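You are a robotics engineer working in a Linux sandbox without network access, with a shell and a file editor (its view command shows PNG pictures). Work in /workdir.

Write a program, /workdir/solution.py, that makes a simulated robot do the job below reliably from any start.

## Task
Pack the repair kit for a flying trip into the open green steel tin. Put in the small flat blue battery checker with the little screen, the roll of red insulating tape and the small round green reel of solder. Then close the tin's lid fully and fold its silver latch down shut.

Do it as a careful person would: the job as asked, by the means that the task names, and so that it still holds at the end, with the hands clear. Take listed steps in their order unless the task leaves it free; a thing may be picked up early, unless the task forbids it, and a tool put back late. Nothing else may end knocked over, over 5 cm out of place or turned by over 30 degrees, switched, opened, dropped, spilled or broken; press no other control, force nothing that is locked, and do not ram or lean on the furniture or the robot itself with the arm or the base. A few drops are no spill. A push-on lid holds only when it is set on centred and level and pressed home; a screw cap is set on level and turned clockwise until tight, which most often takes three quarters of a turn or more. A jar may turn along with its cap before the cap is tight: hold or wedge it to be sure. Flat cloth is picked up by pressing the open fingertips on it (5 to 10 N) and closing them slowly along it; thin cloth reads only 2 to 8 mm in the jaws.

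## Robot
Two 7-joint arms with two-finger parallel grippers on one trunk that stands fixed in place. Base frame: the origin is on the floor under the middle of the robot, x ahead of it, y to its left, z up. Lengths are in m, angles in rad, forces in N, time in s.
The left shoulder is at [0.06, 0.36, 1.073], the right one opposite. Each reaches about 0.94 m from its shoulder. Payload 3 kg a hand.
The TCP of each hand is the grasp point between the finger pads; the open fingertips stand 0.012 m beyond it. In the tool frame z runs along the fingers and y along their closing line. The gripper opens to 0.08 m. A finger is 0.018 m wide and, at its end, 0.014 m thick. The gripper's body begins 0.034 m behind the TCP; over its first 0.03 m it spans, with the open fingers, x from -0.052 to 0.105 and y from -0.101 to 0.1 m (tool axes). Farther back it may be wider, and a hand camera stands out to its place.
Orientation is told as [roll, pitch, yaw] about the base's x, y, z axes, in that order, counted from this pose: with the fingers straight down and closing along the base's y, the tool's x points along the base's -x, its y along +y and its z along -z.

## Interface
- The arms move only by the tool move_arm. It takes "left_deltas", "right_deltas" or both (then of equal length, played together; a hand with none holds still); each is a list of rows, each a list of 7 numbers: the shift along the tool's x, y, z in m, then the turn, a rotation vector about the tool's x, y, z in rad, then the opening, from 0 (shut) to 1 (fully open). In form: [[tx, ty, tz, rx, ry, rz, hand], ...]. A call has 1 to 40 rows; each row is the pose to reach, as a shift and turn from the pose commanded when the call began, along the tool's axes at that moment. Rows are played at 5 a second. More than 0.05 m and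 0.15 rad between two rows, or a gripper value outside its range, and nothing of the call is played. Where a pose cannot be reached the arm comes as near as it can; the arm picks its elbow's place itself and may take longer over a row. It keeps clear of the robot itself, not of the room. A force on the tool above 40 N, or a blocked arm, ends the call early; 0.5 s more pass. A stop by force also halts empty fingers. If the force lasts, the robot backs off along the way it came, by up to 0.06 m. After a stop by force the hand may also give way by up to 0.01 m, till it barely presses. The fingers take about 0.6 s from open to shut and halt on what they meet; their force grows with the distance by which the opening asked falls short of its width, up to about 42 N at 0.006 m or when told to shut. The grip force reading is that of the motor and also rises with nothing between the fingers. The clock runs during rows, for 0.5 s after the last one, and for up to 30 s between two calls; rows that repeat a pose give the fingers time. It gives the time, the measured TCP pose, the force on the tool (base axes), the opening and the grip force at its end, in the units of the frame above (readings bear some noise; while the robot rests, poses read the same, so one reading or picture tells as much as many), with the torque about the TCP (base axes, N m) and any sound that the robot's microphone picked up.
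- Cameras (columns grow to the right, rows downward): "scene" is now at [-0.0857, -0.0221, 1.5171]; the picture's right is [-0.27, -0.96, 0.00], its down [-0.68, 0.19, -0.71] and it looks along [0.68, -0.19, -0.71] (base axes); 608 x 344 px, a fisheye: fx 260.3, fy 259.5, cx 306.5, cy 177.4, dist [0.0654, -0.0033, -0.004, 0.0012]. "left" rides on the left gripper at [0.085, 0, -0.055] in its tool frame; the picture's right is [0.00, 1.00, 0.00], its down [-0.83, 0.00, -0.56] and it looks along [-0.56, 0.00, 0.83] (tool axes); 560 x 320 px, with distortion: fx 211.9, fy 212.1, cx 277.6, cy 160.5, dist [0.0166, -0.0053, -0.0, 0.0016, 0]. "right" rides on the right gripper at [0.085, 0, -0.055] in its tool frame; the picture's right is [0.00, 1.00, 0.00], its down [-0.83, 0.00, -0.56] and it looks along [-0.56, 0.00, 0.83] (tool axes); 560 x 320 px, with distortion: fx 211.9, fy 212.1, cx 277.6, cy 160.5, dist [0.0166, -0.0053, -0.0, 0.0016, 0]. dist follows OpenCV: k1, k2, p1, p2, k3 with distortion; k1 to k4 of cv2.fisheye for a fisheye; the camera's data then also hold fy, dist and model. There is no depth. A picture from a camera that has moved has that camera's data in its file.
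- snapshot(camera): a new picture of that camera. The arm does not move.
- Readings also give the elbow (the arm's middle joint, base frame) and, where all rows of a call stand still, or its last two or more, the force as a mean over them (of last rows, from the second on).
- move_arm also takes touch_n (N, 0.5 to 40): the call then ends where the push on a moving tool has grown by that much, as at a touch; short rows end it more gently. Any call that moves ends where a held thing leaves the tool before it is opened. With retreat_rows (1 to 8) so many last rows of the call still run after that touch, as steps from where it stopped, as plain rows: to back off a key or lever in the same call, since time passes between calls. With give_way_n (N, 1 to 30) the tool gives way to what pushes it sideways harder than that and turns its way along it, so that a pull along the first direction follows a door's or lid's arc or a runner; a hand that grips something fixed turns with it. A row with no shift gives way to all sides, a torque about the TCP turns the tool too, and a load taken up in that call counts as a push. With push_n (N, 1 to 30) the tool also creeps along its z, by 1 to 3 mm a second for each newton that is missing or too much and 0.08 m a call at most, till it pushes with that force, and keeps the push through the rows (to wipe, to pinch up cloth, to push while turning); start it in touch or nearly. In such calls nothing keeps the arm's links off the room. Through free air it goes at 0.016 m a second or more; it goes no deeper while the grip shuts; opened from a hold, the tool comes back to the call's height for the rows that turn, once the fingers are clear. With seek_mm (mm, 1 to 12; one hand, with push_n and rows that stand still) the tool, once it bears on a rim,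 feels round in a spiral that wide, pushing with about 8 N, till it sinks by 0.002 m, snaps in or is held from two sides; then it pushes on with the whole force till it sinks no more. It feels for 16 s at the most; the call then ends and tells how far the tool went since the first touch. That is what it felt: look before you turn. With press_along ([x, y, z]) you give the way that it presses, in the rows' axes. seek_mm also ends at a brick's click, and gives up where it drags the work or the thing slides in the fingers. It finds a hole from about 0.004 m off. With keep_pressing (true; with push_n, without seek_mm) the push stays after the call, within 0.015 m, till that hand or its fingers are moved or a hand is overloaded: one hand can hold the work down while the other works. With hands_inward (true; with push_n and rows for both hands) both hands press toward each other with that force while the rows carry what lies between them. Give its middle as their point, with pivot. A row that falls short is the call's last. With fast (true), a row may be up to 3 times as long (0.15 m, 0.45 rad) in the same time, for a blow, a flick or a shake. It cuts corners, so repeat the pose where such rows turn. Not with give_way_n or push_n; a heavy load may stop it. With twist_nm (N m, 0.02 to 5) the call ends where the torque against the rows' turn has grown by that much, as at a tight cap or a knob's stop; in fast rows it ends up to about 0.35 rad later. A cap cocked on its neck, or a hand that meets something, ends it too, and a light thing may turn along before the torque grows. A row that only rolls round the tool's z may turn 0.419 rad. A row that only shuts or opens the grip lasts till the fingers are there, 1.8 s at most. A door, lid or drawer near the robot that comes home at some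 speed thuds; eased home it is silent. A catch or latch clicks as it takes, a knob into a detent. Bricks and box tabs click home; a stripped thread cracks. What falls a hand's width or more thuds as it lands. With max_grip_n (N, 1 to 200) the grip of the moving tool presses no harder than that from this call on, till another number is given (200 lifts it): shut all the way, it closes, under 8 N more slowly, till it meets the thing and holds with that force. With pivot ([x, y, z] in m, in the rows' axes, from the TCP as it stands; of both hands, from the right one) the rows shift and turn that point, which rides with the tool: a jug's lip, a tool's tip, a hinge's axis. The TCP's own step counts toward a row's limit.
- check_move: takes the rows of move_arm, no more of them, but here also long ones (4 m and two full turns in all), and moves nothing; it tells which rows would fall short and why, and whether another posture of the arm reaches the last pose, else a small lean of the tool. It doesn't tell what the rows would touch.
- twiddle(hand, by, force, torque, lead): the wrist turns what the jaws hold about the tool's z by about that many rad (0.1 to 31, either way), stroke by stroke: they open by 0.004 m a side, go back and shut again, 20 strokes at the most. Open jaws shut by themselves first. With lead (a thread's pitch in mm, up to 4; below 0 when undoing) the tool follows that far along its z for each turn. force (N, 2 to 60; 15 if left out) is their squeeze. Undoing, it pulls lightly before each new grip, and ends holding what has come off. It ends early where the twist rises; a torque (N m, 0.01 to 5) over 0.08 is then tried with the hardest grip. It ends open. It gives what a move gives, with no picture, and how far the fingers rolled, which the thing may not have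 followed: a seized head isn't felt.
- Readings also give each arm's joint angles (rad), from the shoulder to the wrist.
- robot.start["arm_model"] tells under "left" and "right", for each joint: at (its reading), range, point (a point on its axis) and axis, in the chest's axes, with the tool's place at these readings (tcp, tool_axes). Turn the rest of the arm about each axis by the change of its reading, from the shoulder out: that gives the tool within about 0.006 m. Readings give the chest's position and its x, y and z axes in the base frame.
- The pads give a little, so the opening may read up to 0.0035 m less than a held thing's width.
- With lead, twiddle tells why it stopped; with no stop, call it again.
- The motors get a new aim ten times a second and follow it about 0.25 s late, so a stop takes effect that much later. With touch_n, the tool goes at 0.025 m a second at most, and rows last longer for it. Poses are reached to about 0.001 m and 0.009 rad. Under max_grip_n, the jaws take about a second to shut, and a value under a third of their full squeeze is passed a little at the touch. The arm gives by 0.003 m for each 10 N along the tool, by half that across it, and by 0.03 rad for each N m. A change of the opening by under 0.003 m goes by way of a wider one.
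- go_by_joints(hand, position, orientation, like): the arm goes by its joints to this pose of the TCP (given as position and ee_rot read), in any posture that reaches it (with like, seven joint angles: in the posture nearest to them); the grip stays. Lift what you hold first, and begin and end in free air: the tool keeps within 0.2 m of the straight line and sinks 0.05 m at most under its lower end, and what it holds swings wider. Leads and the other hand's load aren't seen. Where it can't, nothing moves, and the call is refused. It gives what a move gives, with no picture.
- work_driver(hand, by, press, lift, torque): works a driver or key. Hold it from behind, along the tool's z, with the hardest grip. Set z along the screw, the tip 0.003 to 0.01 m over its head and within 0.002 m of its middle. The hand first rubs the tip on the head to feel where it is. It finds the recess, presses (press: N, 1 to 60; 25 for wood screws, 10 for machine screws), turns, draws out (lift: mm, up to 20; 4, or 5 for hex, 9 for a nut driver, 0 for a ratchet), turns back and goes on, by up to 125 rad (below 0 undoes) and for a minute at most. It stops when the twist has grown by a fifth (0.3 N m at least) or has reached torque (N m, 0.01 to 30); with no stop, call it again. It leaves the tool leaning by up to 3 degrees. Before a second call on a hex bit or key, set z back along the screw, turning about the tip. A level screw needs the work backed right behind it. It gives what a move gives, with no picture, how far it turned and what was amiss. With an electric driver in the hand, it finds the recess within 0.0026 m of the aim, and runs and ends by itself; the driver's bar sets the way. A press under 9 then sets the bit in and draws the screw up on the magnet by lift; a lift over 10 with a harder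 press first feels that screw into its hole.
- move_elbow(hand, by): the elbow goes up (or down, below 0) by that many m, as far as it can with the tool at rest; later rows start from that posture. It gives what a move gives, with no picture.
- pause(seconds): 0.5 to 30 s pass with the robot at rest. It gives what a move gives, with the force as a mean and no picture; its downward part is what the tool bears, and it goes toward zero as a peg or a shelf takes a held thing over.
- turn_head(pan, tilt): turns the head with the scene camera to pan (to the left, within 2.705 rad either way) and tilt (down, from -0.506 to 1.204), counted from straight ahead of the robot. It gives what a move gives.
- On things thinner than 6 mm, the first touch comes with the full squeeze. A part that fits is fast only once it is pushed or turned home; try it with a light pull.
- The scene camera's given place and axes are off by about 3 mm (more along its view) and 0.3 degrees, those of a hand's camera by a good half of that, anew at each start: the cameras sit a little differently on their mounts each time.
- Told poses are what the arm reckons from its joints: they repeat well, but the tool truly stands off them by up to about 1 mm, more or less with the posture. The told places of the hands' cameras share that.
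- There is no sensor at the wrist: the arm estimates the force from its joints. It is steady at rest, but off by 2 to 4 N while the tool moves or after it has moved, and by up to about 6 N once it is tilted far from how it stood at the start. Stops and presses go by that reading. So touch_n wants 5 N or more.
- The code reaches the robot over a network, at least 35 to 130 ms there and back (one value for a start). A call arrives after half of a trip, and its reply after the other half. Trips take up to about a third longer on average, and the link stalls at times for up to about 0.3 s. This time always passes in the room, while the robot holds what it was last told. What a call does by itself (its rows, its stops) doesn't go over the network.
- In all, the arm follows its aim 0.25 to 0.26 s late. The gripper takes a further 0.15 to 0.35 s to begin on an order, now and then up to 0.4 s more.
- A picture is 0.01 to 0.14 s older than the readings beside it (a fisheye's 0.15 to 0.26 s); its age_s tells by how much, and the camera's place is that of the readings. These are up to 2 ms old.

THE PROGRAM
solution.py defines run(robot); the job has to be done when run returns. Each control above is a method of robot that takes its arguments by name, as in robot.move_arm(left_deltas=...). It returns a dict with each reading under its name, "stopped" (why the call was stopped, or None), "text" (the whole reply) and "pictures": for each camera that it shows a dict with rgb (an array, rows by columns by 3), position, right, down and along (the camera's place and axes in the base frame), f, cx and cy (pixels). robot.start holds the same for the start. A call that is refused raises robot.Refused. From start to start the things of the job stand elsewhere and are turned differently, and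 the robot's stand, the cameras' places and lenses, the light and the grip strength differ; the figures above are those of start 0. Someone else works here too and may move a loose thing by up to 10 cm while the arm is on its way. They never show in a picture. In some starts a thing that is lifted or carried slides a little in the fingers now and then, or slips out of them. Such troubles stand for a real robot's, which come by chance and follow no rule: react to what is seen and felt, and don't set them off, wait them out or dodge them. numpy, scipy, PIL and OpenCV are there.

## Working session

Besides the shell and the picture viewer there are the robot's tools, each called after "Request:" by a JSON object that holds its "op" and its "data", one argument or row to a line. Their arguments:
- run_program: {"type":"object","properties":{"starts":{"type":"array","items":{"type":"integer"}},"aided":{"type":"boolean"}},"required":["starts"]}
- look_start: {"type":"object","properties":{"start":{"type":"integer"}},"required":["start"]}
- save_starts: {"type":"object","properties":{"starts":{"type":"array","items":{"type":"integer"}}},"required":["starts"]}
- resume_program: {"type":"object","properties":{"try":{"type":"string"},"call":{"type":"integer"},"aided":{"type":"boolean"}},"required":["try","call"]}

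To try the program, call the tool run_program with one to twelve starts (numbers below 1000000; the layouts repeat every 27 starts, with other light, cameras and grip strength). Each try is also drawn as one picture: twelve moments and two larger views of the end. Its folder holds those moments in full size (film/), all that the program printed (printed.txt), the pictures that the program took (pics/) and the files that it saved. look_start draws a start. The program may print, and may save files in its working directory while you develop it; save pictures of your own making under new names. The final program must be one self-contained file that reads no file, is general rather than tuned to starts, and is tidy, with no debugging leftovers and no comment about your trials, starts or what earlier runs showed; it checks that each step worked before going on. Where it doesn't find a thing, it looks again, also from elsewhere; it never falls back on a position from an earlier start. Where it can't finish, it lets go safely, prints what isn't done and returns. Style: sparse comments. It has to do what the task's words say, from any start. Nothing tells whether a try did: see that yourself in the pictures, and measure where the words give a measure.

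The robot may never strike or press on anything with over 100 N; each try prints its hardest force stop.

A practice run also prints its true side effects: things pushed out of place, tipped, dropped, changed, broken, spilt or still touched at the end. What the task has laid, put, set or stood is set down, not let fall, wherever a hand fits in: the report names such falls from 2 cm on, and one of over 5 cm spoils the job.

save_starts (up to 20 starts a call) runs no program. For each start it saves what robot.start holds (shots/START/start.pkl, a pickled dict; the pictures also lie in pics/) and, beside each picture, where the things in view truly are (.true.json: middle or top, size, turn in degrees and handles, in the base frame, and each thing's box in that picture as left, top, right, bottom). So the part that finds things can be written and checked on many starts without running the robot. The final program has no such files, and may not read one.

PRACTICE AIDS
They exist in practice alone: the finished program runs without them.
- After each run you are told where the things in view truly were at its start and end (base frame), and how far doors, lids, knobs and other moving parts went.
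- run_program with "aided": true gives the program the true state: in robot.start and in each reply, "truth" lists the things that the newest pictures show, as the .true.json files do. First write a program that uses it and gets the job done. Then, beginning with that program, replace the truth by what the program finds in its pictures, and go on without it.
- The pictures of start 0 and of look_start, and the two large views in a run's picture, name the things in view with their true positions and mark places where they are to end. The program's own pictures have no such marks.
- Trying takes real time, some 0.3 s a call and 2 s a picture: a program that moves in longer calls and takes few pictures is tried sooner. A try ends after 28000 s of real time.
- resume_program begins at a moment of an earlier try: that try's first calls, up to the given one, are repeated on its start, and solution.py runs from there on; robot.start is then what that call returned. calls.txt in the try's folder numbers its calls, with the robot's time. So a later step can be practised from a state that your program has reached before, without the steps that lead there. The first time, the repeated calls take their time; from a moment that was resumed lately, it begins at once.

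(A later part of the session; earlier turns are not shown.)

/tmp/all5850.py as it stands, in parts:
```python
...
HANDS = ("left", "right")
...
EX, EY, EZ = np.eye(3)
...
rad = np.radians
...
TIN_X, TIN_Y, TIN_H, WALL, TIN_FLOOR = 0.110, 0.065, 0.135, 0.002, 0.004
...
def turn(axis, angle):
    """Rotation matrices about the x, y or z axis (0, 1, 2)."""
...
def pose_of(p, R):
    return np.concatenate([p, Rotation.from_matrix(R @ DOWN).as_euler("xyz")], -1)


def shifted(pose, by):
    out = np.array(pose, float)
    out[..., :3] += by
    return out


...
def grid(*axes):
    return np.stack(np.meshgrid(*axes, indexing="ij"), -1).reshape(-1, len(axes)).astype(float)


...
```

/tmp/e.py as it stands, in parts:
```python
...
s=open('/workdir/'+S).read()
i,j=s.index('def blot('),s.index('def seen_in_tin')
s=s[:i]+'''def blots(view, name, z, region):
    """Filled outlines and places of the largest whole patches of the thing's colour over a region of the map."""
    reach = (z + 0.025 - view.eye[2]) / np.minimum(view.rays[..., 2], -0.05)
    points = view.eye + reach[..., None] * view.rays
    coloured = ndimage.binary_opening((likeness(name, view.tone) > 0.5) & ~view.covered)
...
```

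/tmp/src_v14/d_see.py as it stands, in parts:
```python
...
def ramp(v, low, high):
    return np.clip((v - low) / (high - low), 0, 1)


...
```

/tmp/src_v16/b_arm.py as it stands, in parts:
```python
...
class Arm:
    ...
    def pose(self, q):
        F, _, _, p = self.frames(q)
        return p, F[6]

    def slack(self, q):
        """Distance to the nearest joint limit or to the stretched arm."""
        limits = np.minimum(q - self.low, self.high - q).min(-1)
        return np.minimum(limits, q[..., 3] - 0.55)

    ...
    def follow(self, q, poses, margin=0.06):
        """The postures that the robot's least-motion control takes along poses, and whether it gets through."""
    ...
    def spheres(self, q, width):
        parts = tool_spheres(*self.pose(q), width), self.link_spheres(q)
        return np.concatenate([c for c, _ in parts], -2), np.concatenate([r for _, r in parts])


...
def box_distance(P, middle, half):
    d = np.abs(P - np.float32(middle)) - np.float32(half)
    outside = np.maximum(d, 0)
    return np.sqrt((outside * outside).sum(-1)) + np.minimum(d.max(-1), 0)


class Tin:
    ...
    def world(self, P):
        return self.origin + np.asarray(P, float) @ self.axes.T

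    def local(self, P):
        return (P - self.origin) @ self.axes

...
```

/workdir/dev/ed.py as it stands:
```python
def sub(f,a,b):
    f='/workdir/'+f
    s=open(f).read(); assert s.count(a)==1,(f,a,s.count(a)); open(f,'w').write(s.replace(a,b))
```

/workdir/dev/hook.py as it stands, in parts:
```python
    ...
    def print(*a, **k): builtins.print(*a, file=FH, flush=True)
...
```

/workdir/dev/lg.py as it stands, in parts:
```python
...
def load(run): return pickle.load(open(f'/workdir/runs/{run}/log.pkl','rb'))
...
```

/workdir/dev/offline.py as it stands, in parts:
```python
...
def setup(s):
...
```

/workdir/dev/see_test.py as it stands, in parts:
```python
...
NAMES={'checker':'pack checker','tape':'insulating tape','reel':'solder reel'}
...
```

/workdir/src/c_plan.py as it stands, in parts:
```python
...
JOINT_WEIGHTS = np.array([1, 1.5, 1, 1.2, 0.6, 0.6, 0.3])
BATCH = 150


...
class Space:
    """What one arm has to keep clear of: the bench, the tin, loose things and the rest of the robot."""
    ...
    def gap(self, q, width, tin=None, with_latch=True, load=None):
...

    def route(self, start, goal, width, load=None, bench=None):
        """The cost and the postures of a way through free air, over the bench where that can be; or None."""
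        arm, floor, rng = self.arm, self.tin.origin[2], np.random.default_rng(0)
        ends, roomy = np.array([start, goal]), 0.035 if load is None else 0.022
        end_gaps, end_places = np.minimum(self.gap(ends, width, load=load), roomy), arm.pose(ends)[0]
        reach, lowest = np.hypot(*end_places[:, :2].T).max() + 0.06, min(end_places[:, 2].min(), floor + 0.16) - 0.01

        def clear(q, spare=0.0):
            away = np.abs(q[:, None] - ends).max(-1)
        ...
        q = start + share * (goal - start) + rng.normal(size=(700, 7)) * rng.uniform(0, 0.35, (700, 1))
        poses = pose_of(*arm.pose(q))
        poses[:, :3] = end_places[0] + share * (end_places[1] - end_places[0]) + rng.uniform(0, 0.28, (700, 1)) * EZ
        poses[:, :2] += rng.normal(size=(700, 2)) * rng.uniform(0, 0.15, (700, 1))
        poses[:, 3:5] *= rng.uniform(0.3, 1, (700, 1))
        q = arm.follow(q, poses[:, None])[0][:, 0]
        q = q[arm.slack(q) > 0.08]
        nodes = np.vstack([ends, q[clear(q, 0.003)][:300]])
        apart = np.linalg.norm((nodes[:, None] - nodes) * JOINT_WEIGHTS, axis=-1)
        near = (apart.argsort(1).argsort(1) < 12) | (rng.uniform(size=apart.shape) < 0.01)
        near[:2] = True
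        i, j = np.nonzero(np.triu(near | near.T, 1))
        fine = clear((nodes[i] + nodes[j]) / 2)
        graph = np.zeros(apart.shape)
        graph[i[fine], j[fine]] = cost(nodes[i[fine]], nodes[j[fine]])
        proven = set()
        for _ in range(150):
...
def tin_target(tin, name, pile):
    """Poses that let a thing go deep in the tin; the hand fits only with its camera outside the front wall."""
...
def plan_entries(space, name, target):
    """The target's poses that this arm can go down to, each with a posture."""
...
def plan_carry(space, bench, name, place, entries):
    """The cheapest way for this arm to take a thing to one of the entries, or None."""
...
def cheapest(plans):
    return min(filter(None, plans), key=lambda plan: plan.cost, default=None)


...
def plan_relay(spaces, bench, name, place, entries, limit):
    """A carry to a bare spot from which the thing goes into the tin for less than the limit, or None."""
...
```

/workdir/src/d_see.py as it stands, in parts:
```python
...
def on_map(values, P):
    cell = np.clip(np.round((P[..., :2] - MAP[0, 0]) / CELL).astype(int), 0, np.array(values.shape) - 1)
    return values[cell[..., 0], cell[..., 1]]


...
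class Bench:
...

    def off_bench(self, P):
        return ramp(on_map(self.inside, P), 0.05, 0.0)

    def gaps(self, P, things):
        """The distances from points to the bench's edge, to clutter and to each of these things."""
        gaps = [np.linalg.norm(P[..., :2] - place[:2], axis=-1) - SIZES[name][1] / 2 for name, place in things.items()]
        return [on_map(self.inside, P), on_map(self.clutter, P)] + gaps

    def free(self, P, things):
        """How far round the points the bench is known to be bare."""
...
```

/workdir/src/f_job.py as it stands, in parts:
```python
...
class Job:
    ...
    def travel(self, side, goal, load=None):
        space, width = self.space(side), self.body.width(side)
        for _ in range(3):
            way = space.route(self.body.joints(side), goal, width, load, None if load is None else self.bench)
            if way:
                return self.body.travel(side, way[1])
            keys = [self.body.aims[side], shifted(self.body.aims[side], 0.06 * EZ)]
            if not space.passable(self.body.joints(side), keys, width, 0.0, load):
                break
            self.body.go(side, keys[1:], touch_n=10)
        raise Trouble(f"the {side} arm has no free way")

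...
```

```bash
cd /workdir && for s in 217 218 220 223 224 233 236; do echo "== $s"; grep -B7 -A3 "left the tool\|slipped out" runs/022_start$s/dev.log | grep -v "view#\|fit_\|^Trouble" | cut -c1-230 | head -36; done; grep -h -c "left the tool" runs/01[5-8]*/dev.log | tr '\n' ' '
```

```text
== 217
      68.4 move right rows=12 {'touch_n': 8} p=[0.5664, -0.4081, 0.9663] r=[0.0, -0.0, -0.0] F=[-1.2, -0.5, 0.0] w=0.0797  
      72.0 move right rows=13 {'touch_n': 8} p=[0.5656, -0.4081, 0.9158] r=[0.0, -0.0, -0.0] F=[-0.1, -0.9, -0.1] w=0.0797  
      74.1 move right rows=5  p=[0.5656, -0.4081, 0.9158] r=[0.0, -0.0, -0.0] F=[-0.1, -0.5, 0.6] w=0.0605  
      76.0 move right rows=6  p=[0.5641, -0.4081, 1.0163] r=[0.0, -0.0, -0.0] F=[-1.1, -0.6, -0.6] w=0.0105 stopped in row 6 (right hand): the held thing left the tool; 
  > recover [] sim=76 real=185
      78.0 move right rows=3  p=[0.5641, -0.4082, 1.0164] r=[0.0, -0.0, -0.0] F=[-1.1, -0.5, -0.2] w=0.08  
  > search ['tape'] sim=78 real=188
== 218
      27.3 move left rows=12 {'touch_n': 8} p=[0.6648, 0.3436, 0.965] r=[-0.0, -20.0, -98.0] F=[0.4, -0.3, 0.2] w=0.08  
      31.1 move left rows=12 {'touch_n': 8} p=[0.6619, 0.326, 0.9175] r=[-0.0, -20.0, -98.0] F=[-0.3, -0.3, 0.3] w=0.08  
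      33.1 move left rows=5  p=[0.662, 0.3261, 0.9177] r=[-0.0, -20.0, -98.0] F=[-0.2, -0.6, 0.1] w=0.062  
      34.9 move left rows=6  p=[0.6699, 0.3659, 1.012] r=[-0.0, -20.0, -97.0] F=[-0.5, -1.6, -0.1] w=0.062  
      38.5 go_b left dq=0.07  p=[0.7123, 0.2058, 1.1597] r=[-10.0, -8.0, -14.0] F=[0.0, 0.3, 0.2] w=0.0 stopped (left hand): the held thing left the tool; the comma ['heard: thud']
  > recover [] sim=38 real=93
      40.5 move left rows=3  p=[0.7122, 0.2058, 1.1597] r=[-10.0, -8.0, -14.0] F=[0.1, 0.3, 0.2] w=0.0797  
  > search ['checker'] sim=40 real=96
== 220
      72.3 move right rows=12 {'touch_n': 8} p=[0.6924, -0.4121, 0.9656] r=[0.0, 0.0, 0.0] F=[0.1, -0.4, 0.0] w=0.0799  
      75.8 move right rows=13 {'touch_n': 8} p=[0.6925, -0.4116, 0.9159] r=[0.0, 0.0, 0.0] F=[0.6, 0.0, -0.7] w=0.0799  
      77.8 move right rows=5  p=[0.6924, -0.4117, 0.9159] r=[0.0, 0.0, 0.0] F=[0.6, -0.1, -0.4] w=0.0596  
      79.9 move right rows=6  p=[0.6897, -0.4106, 1.0161] r=[0.0, -0.0, 0.0] F=[0.9, 0.1, -0.4] w=0.0 stopped in row 6 (right hand): the held thing left the tool; 
  > recover [] sim=80 real=162
      81.7 move right rows=3  p=[0.6897, -0.4107, 1.0161] r=[0.0, -0.0, 0.0] F=[0.6, 0.5, 0.2] w=0.0799  
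  > search ['tape'] sim=82 real=164
== 223
      27.3 move left rows=12 {'touch_n': 8} p=[0.72, 0.3646, 0.9183] r=[-0.0, -20.0, -17.0] F=[-0.7, 0.4, 2.0] w=0.0801  
      29.2 move left rows=5  p=[0.72, 0.3647, 0.9182] r=[-0.0, -20.0, -17.0] F=[-0.5, 0.3, 1.9] w=0.0616  
      31.0 move left rows=6  p=[0.6824, 0.3749, 1.0117] r=[-0.0, -20.0, -17.0] F=[-0.4, 0.2, 0.1] w=0.0616  
      32.8 go_b left dq=0.01  p=[0.6771, 0.0923, 1.1085] r=[1.0, -2.0, -67.0] F=[0.6, 1.6, 0.2] w=0.0538  
      33.9 go_b left dq=0.15  p=[0.6713, 0.0572, 1.1075] r=[1.0, 1.0, -75.0] F=[1.4, -1.0, -0.3] w=0.0 stopped (left hand): the held thing left the tool; the comma ['heard: thud, thud']
  > recover [] sim=34 real=90
      35.9 move left rows=3  p=[0.6723, 0.0598, 1.1084] r=[1.0, 1.0, -74.0] F=[0.6, 0.9, 0.9] w=0.0798  
  > search ['checker'] sim=36 real=92
== 224
      36.5 go_b left dq=0.03  p=[0.6814, -0.0995, 1.1448] r=[-7.0, -1.0, 57.0] F=[-1.6, 0.5, -1.8] w=0.0616  
      38.1 go_b left dq=0.06  p=[0.7318, -0.0672, 1.0961] r=[-8.0, 0.0, 56.0] F=[-1.9, 0.1, -0.7] w=0.0616  
  > put_in ['checker'] sim=38 real=106
      40.1 move left rows=2 {'touch_n': 8} p=[0.7337, -0.0674, 1.0963] r=[-8.0, 0.0, 56.0] F=[-1.0, 0.3, -2.0] w=0.0616  
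      42.2 move left rows=26 {'touch_n': 8} p=[0.7339, -0.0674, 1.0642] r=[-8.0, 0.0, 56.0] F=[-0.2, 1.2, -0.6] w=0.0 stopped in row 8 (left hand): the held thing left the tool;  ['heard: thud']
  > recover [] sim=42 real=114
      43.9 move left rows=3  p=[0.7338, -0.0675, 1.0644] r=[-8.0, 0.0, 56.0] F=[0.8, 0.1, -0.9] w=0.0796  
      45.1 move left rows=3  p=[0.7339, -0.0664, 1.0961] r=[-8.0, 0.0, 56.0] F=[-1.4, -0.7, -1.1] w=0.0796  
== 233
      28.7 move left rows=13 {'touch_n': 8} p=[0.6769, 0.3706, 0.9614] r=[0.0, 30.0, 3.0] F=[1.3, -0.6, 1.6] w=0.0801  
      32.5 move left rows=12 {'touch_n': 8} p=[0.6522, 0.3695, 0.9189] r=[0.0, 30.0, 3.0] F=[1.2, -3.5, 2.7] w=0.0801  
      34.4 move left rows=5  p=[0.6523, 0.3695, 0.9188] r=[0.0, 30.0, 3.0] F=[0.7, -4.1, 2.8] w=0.0619  
      36.2 move left rows=6  p=[0.7024, 0.375, 1.0049] r=[0.0, 30.0, 5.0] F=[-0.7, -0.8, 0.2] w=0.0619  
      40.5 go_b left dq=0.07  p=[0.6578, 0.1939, 1.1393] r=[-13.0, -8.0, -114.0] F=[-0.9, -0.2, 1.8] w=0.0 stopped (left hand): the held thing left the tool; the comma ['heard: thud, thud']
  > recover [] sim=40 real=101
      42.3 move left rows=3  p=[0.6578, 0.1939, 1.1393] r=[-13.0, -8.0, -114.0] F=[-0.9, -0.5, 1.5] w=0.0801  
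  > search ['checker'] sim=42 real=104
== 236
      24.9 move left rows=13 {'touch_n': 8} p=[0.7355, 0.3217, 0.961] r=[-0.0, 30.0, -87.0] F=[-0.1, 0.4, 1.3] w=0.08  
      28.8 move left rows=13 {'touch_n': 8} p=[0.735, 0.3465, 0.9179] r=[-0.0, 30.0, -87.0] F=[0.2, -0.4, 0.6] w=0.08  
      30.8 move left rows=5  p=[0.7351, 0.3467, 0.9183] r=[0.0, 30.0, -87.0] F=[-1.6, 0.3, 2.3] w=0.0617  
      32.9 move left rows=6  p=[0.7392, 0.2973, 1.0044] r=[0.0, 30.0, -87.0] F=[0.0, 2.0, 0.8] w=0.0 stopped in row 6 (left hand): the held thing left the tool;  
  > recover [] sim=33 real=66
      34.9 move left rows=3  p=[0.7392, 0.2972, 1.0043] r=[0.0, 30.0, -87.0] F=[1.2, 1.2, 2.6] w=0.08  
  > search ['checker'] sim=35 real=68
--
      52.7 move left rows=13 {'touch_n': 8} p=[0.7306, 0.4176, 0.9614] r=[0.0, 30.0, 92.0] F=[-2.4, 0.8, 0.4] w=0.08  
      56.6 move left rows=13 {'touch_n': 8} p=[0.7326, 0.3914, 0.9181] r=[0.0, 30.0, 92.0] F=[-1.5, -0.2, 0.4] w=0.08  
      58.6 move left rows=5  p=[0.7325, 0.3915, 0.918] r=[0.0, 30.0, 92.0] F=[-0.9, -0.4, 0.4] w=0.0617  
      60.7 move left rows=6  p=[0.7306, 0.4425, 1.0048] r=[0.0, 30.0, 93.0] F=[-0.8, 1.2, 0.8] w=0.0 stopped in row 6 (left hand): the held thing left the tool;  
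  > recover [] sim=61 real=110
      62.7 move left rows=3  p=[0.7307, 0.4424, 1.0048] r=[0.0, 30.0, 93.0] F=[-0.8, 0.5, 0.9] w=0.0793  
  > search ['checker'] sim=63 real=111
--
      220.9 move right rows=13 {'touch_n': 8} p=[0.7287, -0.3288, 0.9669] r=[0.0, -20.0, -45.0] F=[-1.0, 1.4, 0.1] w=0.07  
      224.2 move right rows=12 {'touch_n': 8} p=[0.7409, -0.3413, 0.92] r=[0.0, -20.0, -45.0] F=[-0.2, 1.1, 0.0] w=0.07  
      226.2 move right rows=5  p=[0.7409, -0.3412, 0.9201] r=[0.0, -20.0, -45.0] F=[0.1, 1.8, 0.0] w=0.0467  
      228.1 move right rows=6  p=[0.7154, -0.315, 1.0148] r=[0.0, -20.0, -45.0] F=[1.1, 1.4, -1.0] w=0.0 stopped in row 6 (right hand): the held thing left the tool; 
  > recover [] sim=228 real=419
      229.9 move right rows=3  p=[0.7153, -0.315, 1.0148] r=[0.0, -20.0, -45.0] F=[1.6, 1.1, -0.6] w=0.0703  
  > search ['reel'] sim=230 real=421
0 0 0 0 0 0 0 0 0 0 2 2 0 0 1 0 0 0 0 0 0 0 0 0 0 1 2 0 0 0 
```

View /workdir/runs/022_start223/film.png

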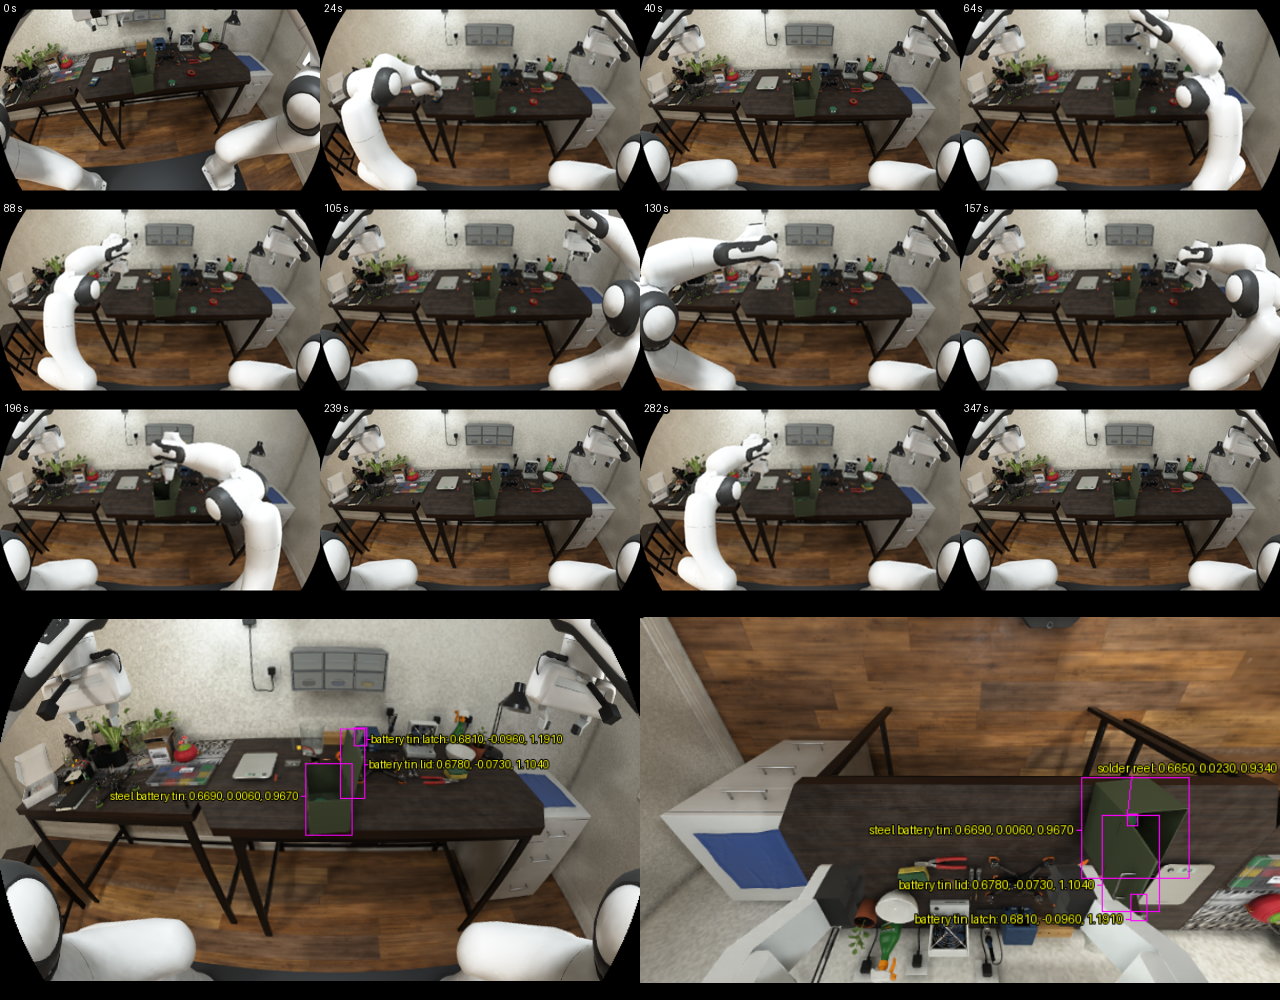

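```bash
cd /workdir && for f in $(grep -l "left the tool" runs/0{1,2}*/dev.log); do echo "== $f"; awk '/left the tool/ && /^      /{print "   prev: " prev; print "   SLIP: " $0; w=1; next} w&&/fit_(checker|tape|reel).*m=(0\.[5-9]|1)|in tin True|upright .* \(array/{print "   found:" $0; w=0} /^      /{prev=$0}' $f | sed 's/stopped.*left the tool//; s/F=\[[^]]*\]//' | cut -c1-190; done
```

```text
== runs/016_start23/dev.log
   prev:       119.8 move right rows=5  p=[0.8356, -0.3477, 0.9204] r=[-0.0, 0.0, 0.0]  w=0.0468  
   SLIP:       122.1 move right rows=6  p=[0.8369, -0.3486, 1.0203] r=[0.0, 0.0, 0.0]  w=0.0 ; 
   found:    fit_reel n=3 m=0.80 [ 0.836 -0.349  0.9    0.   ] err=[-1.1  2.1] +0 true=[0.837, -0.351, 0.911]
== runs/016_start25/dev.log
   prev:       33.8 go_b left dq=0.01  p=[0.728, 0.173, 1.081] r=[-1.0, 5.0, -45.0]  w=0.0616  
   SLIP:       35.4 go_b left dq=0.06  p=[0.695, 0.0257, 1.0932] r=[0.0, 9.0, -47.0]  w=0.0 ; the comma ['heard: thud']
   found:    fit_tape n=1 m=0.91 [ 0.6   -0.438  0.9    0.   ] err=[-1.2 -0.4] +0 true=[0.601, -0.438, 0.909]
== runs/017_start54/dev.log
   prev:       38.7 move left rows=2 {'touch_n': 8} p=[0.6599, 0.1223, 1.1085] r=[0.0, 6.0, 96.0]  w=0.0617  
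   SLIP:       45.8 move left rows=30 {'touch_n': 8} p=[0.6599, 0.1221, 0.9719] r=[0.0, 6.0, 96.0]  w=0.0 ; 
   found:    in tin True pile=[ 0.    -0.014  0.023] true=[ 0.    -0.019  0.017] [np.float64(0.67)]
== runs/017_start80/dev.log
   prev:       56.4 move left rows=2 {'touch_n': 8} p=[0.3736, 0.5556, 1.1078] r=[0.0, 6.0, -65.0]  w=0.0617  
   SLIP:       59.1 move left rows=30 {'touch_n': 8} p=[0.3741, 0.5563, 1.0622] r=[0.0, 6.0, -65.0]  w=0.0 ; 
   found:    in tin True pile=[ 0.    -0.014  0.023] true=[ 0.001 -0.009  0.017] [np.float64(0.74)]
== runs/018_start101/dev.log
   prev:       29.7 move left rows=6  p=[0.7409, 0.2983, 1.0047] r=[0.0, 30.0, -86.0]  w=0.0517  
   SLIP:       30.7 go_b left dq=0.76  p=[0.7424, 0.2856, 1.005] r=[-2.0, 28.0, -91.0]  w=0.0 ; the comma 
   found:    fit_checker n=3 m=0.96 [0.752 0.326 0.9   3.685] err=[2.7 2.8] +0 true=[0.749, 0.323, 0.913]
== runs/021_start74/dev.log
   prev:       133.1 move left rows=5  p=[0.7757, 0.3271, 0.9178] r=[-0.0, 30.0, 93.0]  w=0.0617  
   SLIP:       135.1 move left rows=6  p=[0.778, 0.3762, 1.0049] r=[-0.0, 30.0, 93.0]  w=0.0 ;  
   found:    fit_checker n=3 m=0.95 [0.783 0.305 0.9   3.227] err=[5.  0.7] +1 true=[0.778, 0.304, 0.913]
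   prev:       168.6 go_b left dq=0.06  p=[0.7531, 0.1605, 1.1174] r=[-8.0, -8.0, -67.0]  w=0.0617  
   SLIP:       171.0 go_b left dq=0.05  p=[0.7015, 0.0134, 1.1306] r=[4.0, -21.0, -143.0]  w=0.0 ; the comma 
   found:    fit_checker n=3 m=0.57 [0.836 0.043 0.9   0.292] err=[ 3.6 -2.1] -0 true=[0.832, 0.045, 0.913]
== runs/022_start217/dev.log
   prev:       74.1 move right rows=5  p=[0.5656, -0.4081, 0.9158] r=[0.0, -0.0, -0.0]  w=0.0605  
   SLIP:       76.0 move right rows=6  p=[0.5641, -0.4081, 1.0163] r=[0.0, -0.0, -0.0]  w=0.0105 ; 
   found:    fit_tape n=3 m=0.97 [ 0.569 -0.411  0.9    0.   ] 
== runs/022_start218/dev.log
   prev:       34.9 move left rows=6  p=[0.6699, 0.3659, 1.012] r=[-0.0, -20.0, -97.0]  w=0.062  
   SLIP:       38.5 go_b left dq=0.07  p=[0.7123, 0.2058, 1.1597] r=[-10.0, -8.0, -14.0]  w=0.0 ; the comma ['heard: thud']
   found:    fit_checker n=3 m=0.96 [0.704 0.195 0.9   2.926] 
== runs/022_start220/dev.log
   prev:       77.8 move right rows=5  p=[0.6924, -0.4117, 0.9159] r=[0.0, 0.0, 0.0]  w=0.0596  
   SLIP:       79.9 move right rows=6  p=[0.6897, -0.4106, 1.0161] r=[0.0, -0.0, 0.0]  w=0.0 ; 
   found:    fit_tape n=3 m=0.97 [ 0.69  -0.409  0.9    0.   ] 
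== runs/022_start223/dev.log
   prev:       32.8 go_b left dq=0.01  p=[0.6771, 0.0923, 1.1085] r=[1.0, -2.0, -67.0]  w=0.0538  
   SLIP:       33.9 go_b left dq=0.15  p=[0.6713, 0.0572, 1.1075] r=[1.0, 1.0, -75.0]  w=0.0 ; the comma ['heard: thud, thud']
   found:    fit_tape n=1 m=1.00 [ 0.705 -0.374  0.9    0.   ] 
== runs/022_start224/dev.log
   prev:       40.1 move left rows=2 {'touch_n': 8} p=[0.7337, -0.0674, 1.0963] r=[-8.0, 0.0, 56.0]  w=0.0616  
   SLIP:       42.2 move left rows=26 {'touch_n': 8} p=[0.7339, -0.0674, 1.0642] r=[-8.0, 0.0, 56.0]  w=0.0 ;  ['heard: thud']
   found:    in tin True pile=[ 0.    -0.014  0.023] true=None [np.float64(0.73)]
== runs/022_start233/dev.log
   prev:       36.2 move left rows=6  p=[0.7024, 0.375, 1.0049] r=[0.0, 30.0, 5.0]  w=0.0619  
   SLIP:       40.5 go_b left dq=0.07  p=[0.6578, 0.1939, 1.1393] r=[-13.0, -8.0, -114.0]  w=0.0 ; the comma ['heard: thud, thud']
   found:    upright checker (array([ 0.95337512, -0.11655776,  0.9       ,  1.55644171]), np.float64(0.062)) 
== runs/022_start236/dev.log
   prev:       30.8 move left rows=5  p=[0.7351, 0.3467, 0.9183] r=[0.0, 30.0, -87.0]  w=0.0617  
   SLIP:       32.9 move left rows=6  p=[0.7392, 0.2973, 1.0044] r=[0.0, 30.0, -87.0]  w=0.0 ;  
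   found:    fit_checker n=3 m=0.96 [0.735 0.363 0.9   3.191] 
   prev:       58.6 move left rows=5  p=[0.7325, 0.3915, 0.918] r=[0.0, 30.0, 92.0]  w=0.0617  
   SLIP:       60.7 move left rows=6  p=[0.7306, 0.4425, 1.0048] r=[0.0, 30.0, 93.0]  w=0.0 ;  
   found:    fit_checker n=3 m=0.96 [0.733 0.378 0.9   3.225] 
   prev:       226.2 move right rows=5  p=[0.7409, -0.3412, 0.9201] r=[0.0, -20.0, -45.0]  w=0.0467  
   SLIP:       228.1 move right rows=6  p=[0.7154, -0.315, 1.0148] r=[0.0, -20.0, -45.0]  w=0.0 ; 
   found:    fit_reel n=3 m=0.91 [ 0.735 -0.331  0.9    0.   ] 
```

```bash
cd /workdir && ls runs/022_start223 runs/022_start223/film; sed -n 1,40p runs/022_start233/calls.txt | cut -c1-250
```

```text
runs/022_start223:
calls.txt
dev.log
film
film.png
log.pkl
pics
printed.txt
solution.py

runs/022_start223/film:
00_0s.png
01_24s.png
02_40s.png
03_64s.png
04_88s.png
05_105s.png
06_130s.png
07_157s.png
08_196s.png
09_239s.png
10_282s.png
11_347s.png
1 3.0 s go_by_joints
2 4.7 s go_by_joints
3 6.3 s go_by_joints
4 6.5 s snapshot
5 6.7 s snapshot
6 8.1 s turn_head
7 8.2 s snapshot
8 21.6 s go_by_joints
9 23.2 s go_by_joints
10 24.8 s go_by_joints
11 24.9 s snapshot
12 28.7 s move_arm
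13 28.9 s snapshot
14 32.5 s move_arm
15 34.4 s move_arm
16 36.2 s move_arm
17 40.5 s go_by_joints
18 42.3 s move_arm
19 44.6 s go_by_joints
20 46.2 s go_by_joints
21 47.8 s go_by_joints
22 47.9 s snapshot
23 48.1 s snapshot
24 48.3 s snapshot
25 52.2 s go_by_joints
26 54.6 s go_by_joints
27 56.1 s go_by_joints
28 56.3 s snapshot
29 59.3 s go_by_joints
30 61.0 s go_by_joints
31 63.3 s go_by_joints
32 64.8 s go_by_joints
33 66.3 s go_by_joints
34 67.7 s go_by_joints
35 67.8 s snapshot
36 70.3 s go_by_joints
37 72.5 s go_by_joints
38 73.9 s go_by_joints
39 76.9 s go_by_joints
40 79.4 s go_by_joints
```

```bash
cd /workdir && python3 - <<'E'
import cv2,numpy as np
ims=[cv2.imread(f) for f in ['runs/022_start223/film/02_40s.png','runs/022_start233/film/'+sorted(__import__('os').listdir('runs/022_start233/film'))[3],'runs/016_start25/film/'+sorted(__import__('os').listdir('runs/016_start25/film'))[11]]]
print([i.shape for i in ims])
cv2.imwrite('/tmp/s.png',np.vstack([cv2.resize(i,None,fx=1.6,fy=1.6,interpolation=cv2.INTER_CUBIC) for i in ims]))
E
```

```text
[(400, 640, 3), (400, 640, 3), (400, 640, 3)]
```

View /tmp/s.png

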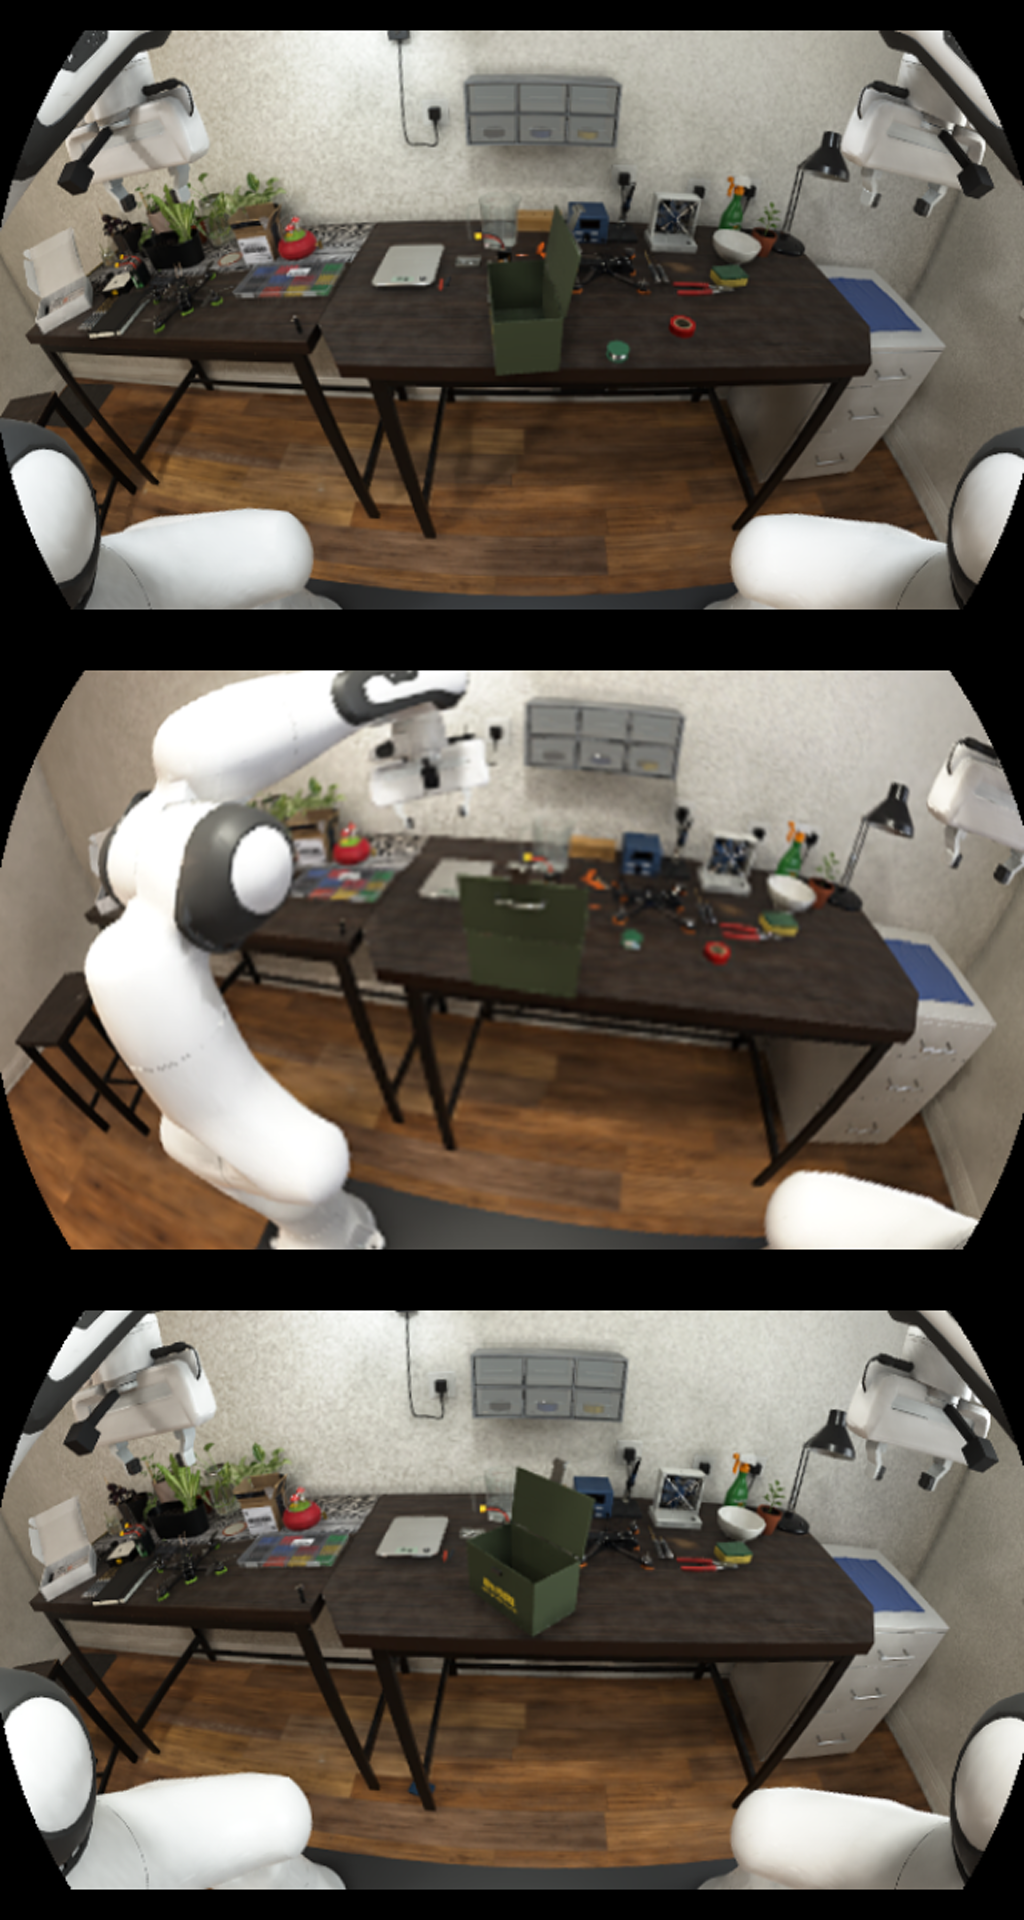

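```bash
cd /workdir && cp -r src /tmp/src_v17 && python3 - <<'E'
exec(open('dev/ed.py').read())
C,D,F,B='src/c_plan.py','src/d_see.py','src/f_job.py','src/b_arm.py'
s=open(C).read()
a=s.index('    def route(self'); b=s.index('        apart = np.linalg.norm((nodes[:, None]')
s=s[:a]+'''    def waypoints(self, ends):
        """Postures round the second of the ends and turned like it, then others scattered between the two."""
        arm, rng, (start, goal) = self.arm, np.random.default_rng(0), pose_of(*self.arm.pose(ends))
        far, heading, rise = grid((0.15, 0.2, 0.26), rad(np.arange(0, 360, 20)), (-0.04, 0.01)).T
        ring = shifted(np.tile(goal, (len(far), 1)), far[:, None] * turn(2, heading)[:, :, 0] + rise[:, None] * EZ)
        share = np.clip(rng.uniform(-0.3, 1.3, (700, 1)), 0, 1)
        q = ends[0] + share * (ends[1] - ends[0]) + rng.normal(size=(700, 7)) * rng.uniform(0, 0.35, (700, 1))
        poses = pose_of(*arm.pose(q))
        poses[:, :3] = start[:3] + share * (goal - start)[:3] + rng.uniform(0, 0.28, (700, 1)) * EZ
        poses[:, :2] += rng.normal(size=(700, 2)) * rng.uniform(0, 0.15, (700, 1))
        poses[:, 3:5] *= rng.uniform(0.3, 1, (700, 1))
        q = arm.follow(np.vstack([np.tile(ends[1], (len(ring), 1)), q]), np.vstack([ring, poses])[:, None])[0][:, 0]
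        return q[arm.slack(q) > 0.08]

    def route(self, start, goal, width, load=None, bench=None):
        """The cost and the postures of a way through free air, with a load over bare bench if possible; or None."""
        arm, floor = self.arm, self.tin.origin[2]
        ends, roomy = np.array([start, goal]), 0.035 if load is None else 0.022
        end_gaps, end_places = np.minimum(self.gap(ends, width, load=load), roomy), arm.pose(ends)[0]
        reach, lowest = np.hypot(*end_places[:, :2].T).max() + 0.06, min(end_places[:, 2].min(), floor + 0.16) - 0.01

        def clear(q, spare=0.0):
            away = np.abs(q[:, None] - ends).max(-1)
            need = np.minimum((end_gaps - 0.003 + 0.03 * away).min(-1), roomy) + spare
            p, R = arm.pose(q)
            tame = (np.hypot(p[:, 0], p[:, 1]) < reach) & (p[:, 2] > lowest) & (R[:, 2, 2] < -0.35)
            return tame & (self.gap(q, width, load=load) > need)

        def joined(a, b):
            return clear(np.linspace(a, b, int(np.abs(b - a).max() / 0.03) + 3)[1:-1]).all()

        def cost(a, b):
            p, R = arm.pose(a + np.multiply.outer(HOP_PROGRESS, b - a))
            dear = 1 + 2 * np.maximum(p[..., 2] - floor - 0.2, 0)
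            length = np.linalg.norm(np.diff(p, axis=0), axis=-1).sum(0)
            harm = 0 if load is None else bench.harm(p + R @ load.mean(0), self.tin).mean(0)
            seconds = 0.9 + 1.8 * np.abs(b - a).max(-1)
            return 0.08 + length * dear.mean(0) + 0.1 * np.linalg.norm((b - a) * JOINT_WEIGHTS, axis=-1) + harm * seconds

        if load is None and joined(start, goal):
            return cost(start, goal), [goal]
        q = self.waypoints(ends)
        nodes = np.vstack([ends, q[clear(q, 0.003)][:300]])
'''+s[b:]
open(C,'w').write(s)
sub(C,'BATCH = 150\n','HOP_PROGRESS = 0.5 - 0.5 * np.cos(np.pi * np.clip(np.linspace(-0.12, 1.12, 19), 0, 1))\nBATCH = 150\n')
sub(D,'''    def off_bench(self, P):
        return ramp(on_map(self.inside, P), 0.05, 0.0)
''','''    def off_bench(self, P):
        return ramp(on_map(self.inside, P), 0.06, 0.01)

    def harm(self, P, tin):
        """How bad a fall from these points would be: off the bench, onto the tin's rim or among clutter."""
        out = box_distance(tin.local(P)[..., :2], 0, (TIN_X, TIN_Y))
        on_rim = ramp(out, 0.08, 0.04) * (0.7 + 6 * np.maximum(P[..., 2] - self.z - TIN_H, 0))
        return ramp(out, -0.025, -0.005) * (on_rim + self.off_bench(P) + 0.3 * ramp(on_map(self.room, P), 0.05, 0.02))
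''')
sub(F,'width, load, None if load is None else self.bench)','width, load, self.bench)')
E
cat > dev/harm_test.py <<'E'
import sys; sys.path.insert(0,'dev')
if sys.argv[1]=='old': import os; os.environ['SRC']='/tmp/src_v17'
from offline import *
def metric(p,arm,tin,B):
    qs=[p.start]
    for q in p.way:
        hops=int(np.abs((q-qs[-1])*JOINT_WEIGHTS).max()/0.8)+1; qs+=list(np.linspace(qs[-1],q,hops+1)[1:])
    T=rim=edge=0
    for a,b in zip(qs,qs[1:]):
        dur=0.2+1.8*np.abs(b-a).max(); t=np.arange(-0.2,dur+0.5,0.02); s=0.5-0.5*np.cos(np.pi*np.clip(t/dur,0,1))
        P,R=arm.pose(a+s[:,None]*(b-a)); P=P+R@p.load.mean(0)
        out=box_distance(tin.local(P)[:,:2],0,(TIN_X,TIN_Y))
        T+=len(t)*.02; rim+=((out>-0.012)&(out<0.05)).sum()*.02; edge+=((on_map(B.inside,P)<0.035)&(out>0)).sum()*.02
    return T,rim,edge,len(qs)-1
tot=[]
for s in map(int,sys.argv[2:]):
    arms,tin,things,park,B=setup(s); support=TIN_FLOOR; out=f'{s:2d}'; t0=time.time()
    for n in NAMES:
        place=things.pop(n); target=tin_target(tin,n,tin.world([0,-.014,support]))
        sp=[Space(arms[h],tin,things,arms[o].spheres(park[o],0.08)) for h,o in zip(HANDS,HANDS[::-1])]
        en=[plan_entries(x,n,target) for x in sp]; out+=' | '+n[0]
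        for attempt in range(2):
            p=cheapest(plan_carry(x,B,n,place,e) for x,e in zip(sp,en))
            r=None if p and (p.fall<0.036 or attempt) else plan_relay(sp,B,n,place,en,p.cost-1 if p else 99)
            p=r or p
            if not p: out+=' NONE'; break
            m=metric(p,arms[p.side],tin,B); tot.append(m); out+=f" {'R' if r else ''}{p.side[0]} f={p.fall*1000:.0f} T={m[0]:.0f} rim={m[1]:.1f} e={m[2]:.1f} h={m[3]}"
            if not r: break
            place=r.spot
        support+=0.02
    print(out,f'| {time.time()-t0:.0f}s',flush=True)
print('mean',np.mean(tot,0).round(2),len(tot))
E
cat dev/build.sh; echo 'cat ${SRC:-/workdir/src}/*.py > $1' > dev/build.sh; sed -i '1i #!/bin/bash' dev/build.sh
export OMP_NUM_THREADS=1; (timeout 560 python3 dev/harm_test.py old $(seq 0 26) > /tmp/h0.txt 2>&1 & timeout 560 python3 dev/harm_test.py new $(seq 0 26) > /tmp/h1.txt 2>&1; wait); cat /tmp/h0.txt /tmp/h1.txt
```

```text
#!/bin/bash
cd /workdir; cat src/*.py > ${1:-/tmp/all.py}
 0 | c l f=20 T=9 rim=0.6 e=0.0 h=4 | t r f=16 T=4 rim=0.3 e=0.0 h=2 | r r f=3 T=3 rim=0.2 e=0.0 h=2 | 10s
 1 | c r f=22 T=3 rim=1.1 e=0.0 h=2 | t r f=16 T=4 rim=1.2 e=0.0 h=2 | r r f=3 T=3 rim=0.3 e=0.0 h=2 | 17s
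 2 | c l f=21 T=10 rim=2.1 e=0.0 h=3 | t r f=16 T=3 rim=1.4 e=0.0 h=2 | r r f=3 T=3 rim=1.2 e=0.0 h=2 | 13s
 3 | c l f=20 T=11 rim=1.4 e=0.0 h=6 | t l f=16 T=3 rim=1.5 e=0.0 h=2 | r l f=3 T=5 rim=2.3 e=0.0 h=2 | 9s
 4 | c l f=22 T=4 rim=0.4 e=0.0 h=2 | t r f=16 T=3 rim=1.0 e=0.0 h=2 | r r f=3 T=3 rim=0.2 e=0.0 h=2 | 12s
 5 | c l f=21 T=5 rim=0.3 e=0.0 h=3 | t r f=16 T=3 rim=1.1 e=0.0 h=2 | r r f=3 T=3 rim=0.2 e=0.0 h=2 | 10s
 6 | c l f=22 T=4 rim=0.2 e=0.0 h=2 | t r f=16 T=5 rim=0.3 e=0.0 h=3 | r r f=3 T=6 rim=1.5 e=0.0 h=3 | 13s
 7 | c l f=22 T=3 rim=1.3 e=0.0 h=2 | t r f=16 T=5 rim=0.3 e=0.0 h=3 | r r f=3 T=10 rim=1.2 e=0.0 h=4 | 11s
 8 | c Rl f=2 T=5 rim=0.0 e=0.0 h=1 r f=30 T=8 rim=0.4 e=0.0 h=4 | t r f=16 T=3 rim=1.1 e=0.0 h=2 | r r f=3 T=4 rim=1.9 e=0.0 h=2 | 16s
 9 | c l f=28 T=9 rim=1.0 e=0.0 h=3 | t r f=16 T=4 rim=0.3 e=0.0 h=2 | r r f=3 T=3 rim=1.6 e=0.0 h=2 | 11s
10 | c l f=20 T=13 rim=1.6 e=0.0 h=5 | t r f=16 T=3 rim=0.2 e=0.0 h=2 | r r f=3 T=2 rim=1.0 e=0.0 h=2 | 13s
11 | c l f=20 T=5 rim=1.7 e=0.0 h=2 | t r f=16 T=4 rim=1.7 e=0.0 h=2 | r r f=3 T=6 rim=2.4 e=0.0 h=3 | 15s
12 | c l f=22 T=6 rim=2.6 e=0.0 h=2 | t r f=16 T=5 rim=1.6 e=0.0 h=2 | r r f=3 T=5 rim=1.3 e=0.0 h=3 | 16s
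13 | c l f=22 T=7 rim=2.5 e=0.0 h=2 | t r f=16 T=6 rim=0.6 e=0.0 h=4 | r r f=3 T=6 rim=0.5 e=0.0 h=4 | 13s
14 | c l f=19 T=7 rim=0.3 e=0.0 h=4 | t r f=16 T=2 rim=1.0 e=0.0 h=2 | r r f=3 T=3 rim=1.2 e=0.0 h=2 | 14s
15 | c l f=22 T=7 rim=1.5 e=0.0 h=4 | t r f=16 T=3 rim=1.0 e=0.0 h=2 | r r f=3 T=3 rim=0.1 e=0.0 h=2 | 13s
16 | c l f=22 T=6 rim=0.4 e=0.0 h=3 | t r f=16 T=5 rim=0.3 e=0.0 h=3 | r r f=3 T=10 rim=1.8 e=0.0 h=5 | 10s
17 | c l f=26 T=7 rim=2.5 e=0.0 h=2 | t Rr f=2 T=1 rim=0.0 e=0.0 h=1 l f=28 T=3 rim=1.2 e=0.0 h=2 | r l f=3 T=8 rim=3.3 e=0.0 h=2 | 17s
18 | c l f=22 T=7 rim=0.3 e=0.0 h=4 | t r f=16 T=3 rim=1.2 e=0.0 h=2 | r r f=3 T=3 rim=1.2 e=0.0 h=2 | 11s
19 | c l f=29 T=10 rim=0.3 e=0.0 h=3 | t r f=16 T=3 rim=1.1 e=0.0 h=2 | r r f=3 T=3 rim=1.1 e=0.0 h=2 | 13s
20 | c l f=32 T=3 rim=1.4 e=0.0 h=2 | t l f=33 T=9 rim=1.1 e=0.0 h=4 | r Rr f=2 T=5 rim=1.6 e=0.0 h=3 l f=12 T=5 rim=1.5 e=0.0 h=3 | 17s
21 | c l f=21 T=9 rim=1.4 e=0.0 h=4 | t r f=16 T=3 rim=1.2 e=0.0 h=2 | r r f=3 T=3 rim=1.2 e=0.0 h=2 | 13s
22 | c r f=31 T=10 rim=1.3 e=0.0 h=5 | t r f=16 T=3 rim=1.3 e=0.0 h=2 | r r f=3 T=3 rim=1.2 e=0.0 h=2 | 10s
23 | c l f=20 T=16 rim=0.5 e=0.0 h=4 | t r f=16 T=3 rim=1.3 e=0.0 h=2 | r r f=3 T=4 rim=1.4 e=0.0 h=2 | 11s
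24 | c l f=22 T=5 rim=1.8 e=0.0 h=2 | t l f=16 T=9 rim=3.8 e=0.0 h=4 | r Rr f=2 T=6 rim=2.4 e=0.0 h=2 l f=3 T=4 rim=1.9 e=0.0 h=2 | 18s
25 | c l f=19 T=8 rim=1.6 e=0.0 h=2 | t r f=16 T=6 rim=0.3 e=0.0 h=3 | r r f=3 T=6 rim=0.4 e=0.0 h=3 | 12s
26 | c l f=22 T=6 rim=2.5 e=0.0 h=2 | t l f=16 T=9 rim=0.5 e=0.0 h=4 | r l f=3 T=5 rim=0.4 e=0.0 h=3 | 12s
mean [5.36 1.14 0.   2.62] 85
Traceback (most recent call last):
  File "/workdir/dev/harm_test.py", line 23, in <module>
    p=cheapest(plan_carry(x,B,n,place,e) for x,e in zip(sp,en))
  File "/tmp/all6357.py", line 606, in cheapest
    return min(filter(None, plans), key=lambda plan: plan.cost, default=None)
  File "/workdir/dev/harm_test.py", line 23, in <genexpr>
    p=cheapest(plan_carry(x,B,n,place,e) for x,e in zip(sp,en))
               ~~~~~~~~~~^^^^^^^^^^^^^^^
  File "/tmp/all6357.py", line 595, in plan_carry
    way = space.route(*ends, width, load[g[k]], bench)
  File "/tmp/all6357.py", line 441, in route
    near = (apart.argsort(1).argsort(1) < 12) | (rng.uniform(size=apart.shape) < 0.01)
                                                 ^^^
NameError: name 'rng' is not defined
```

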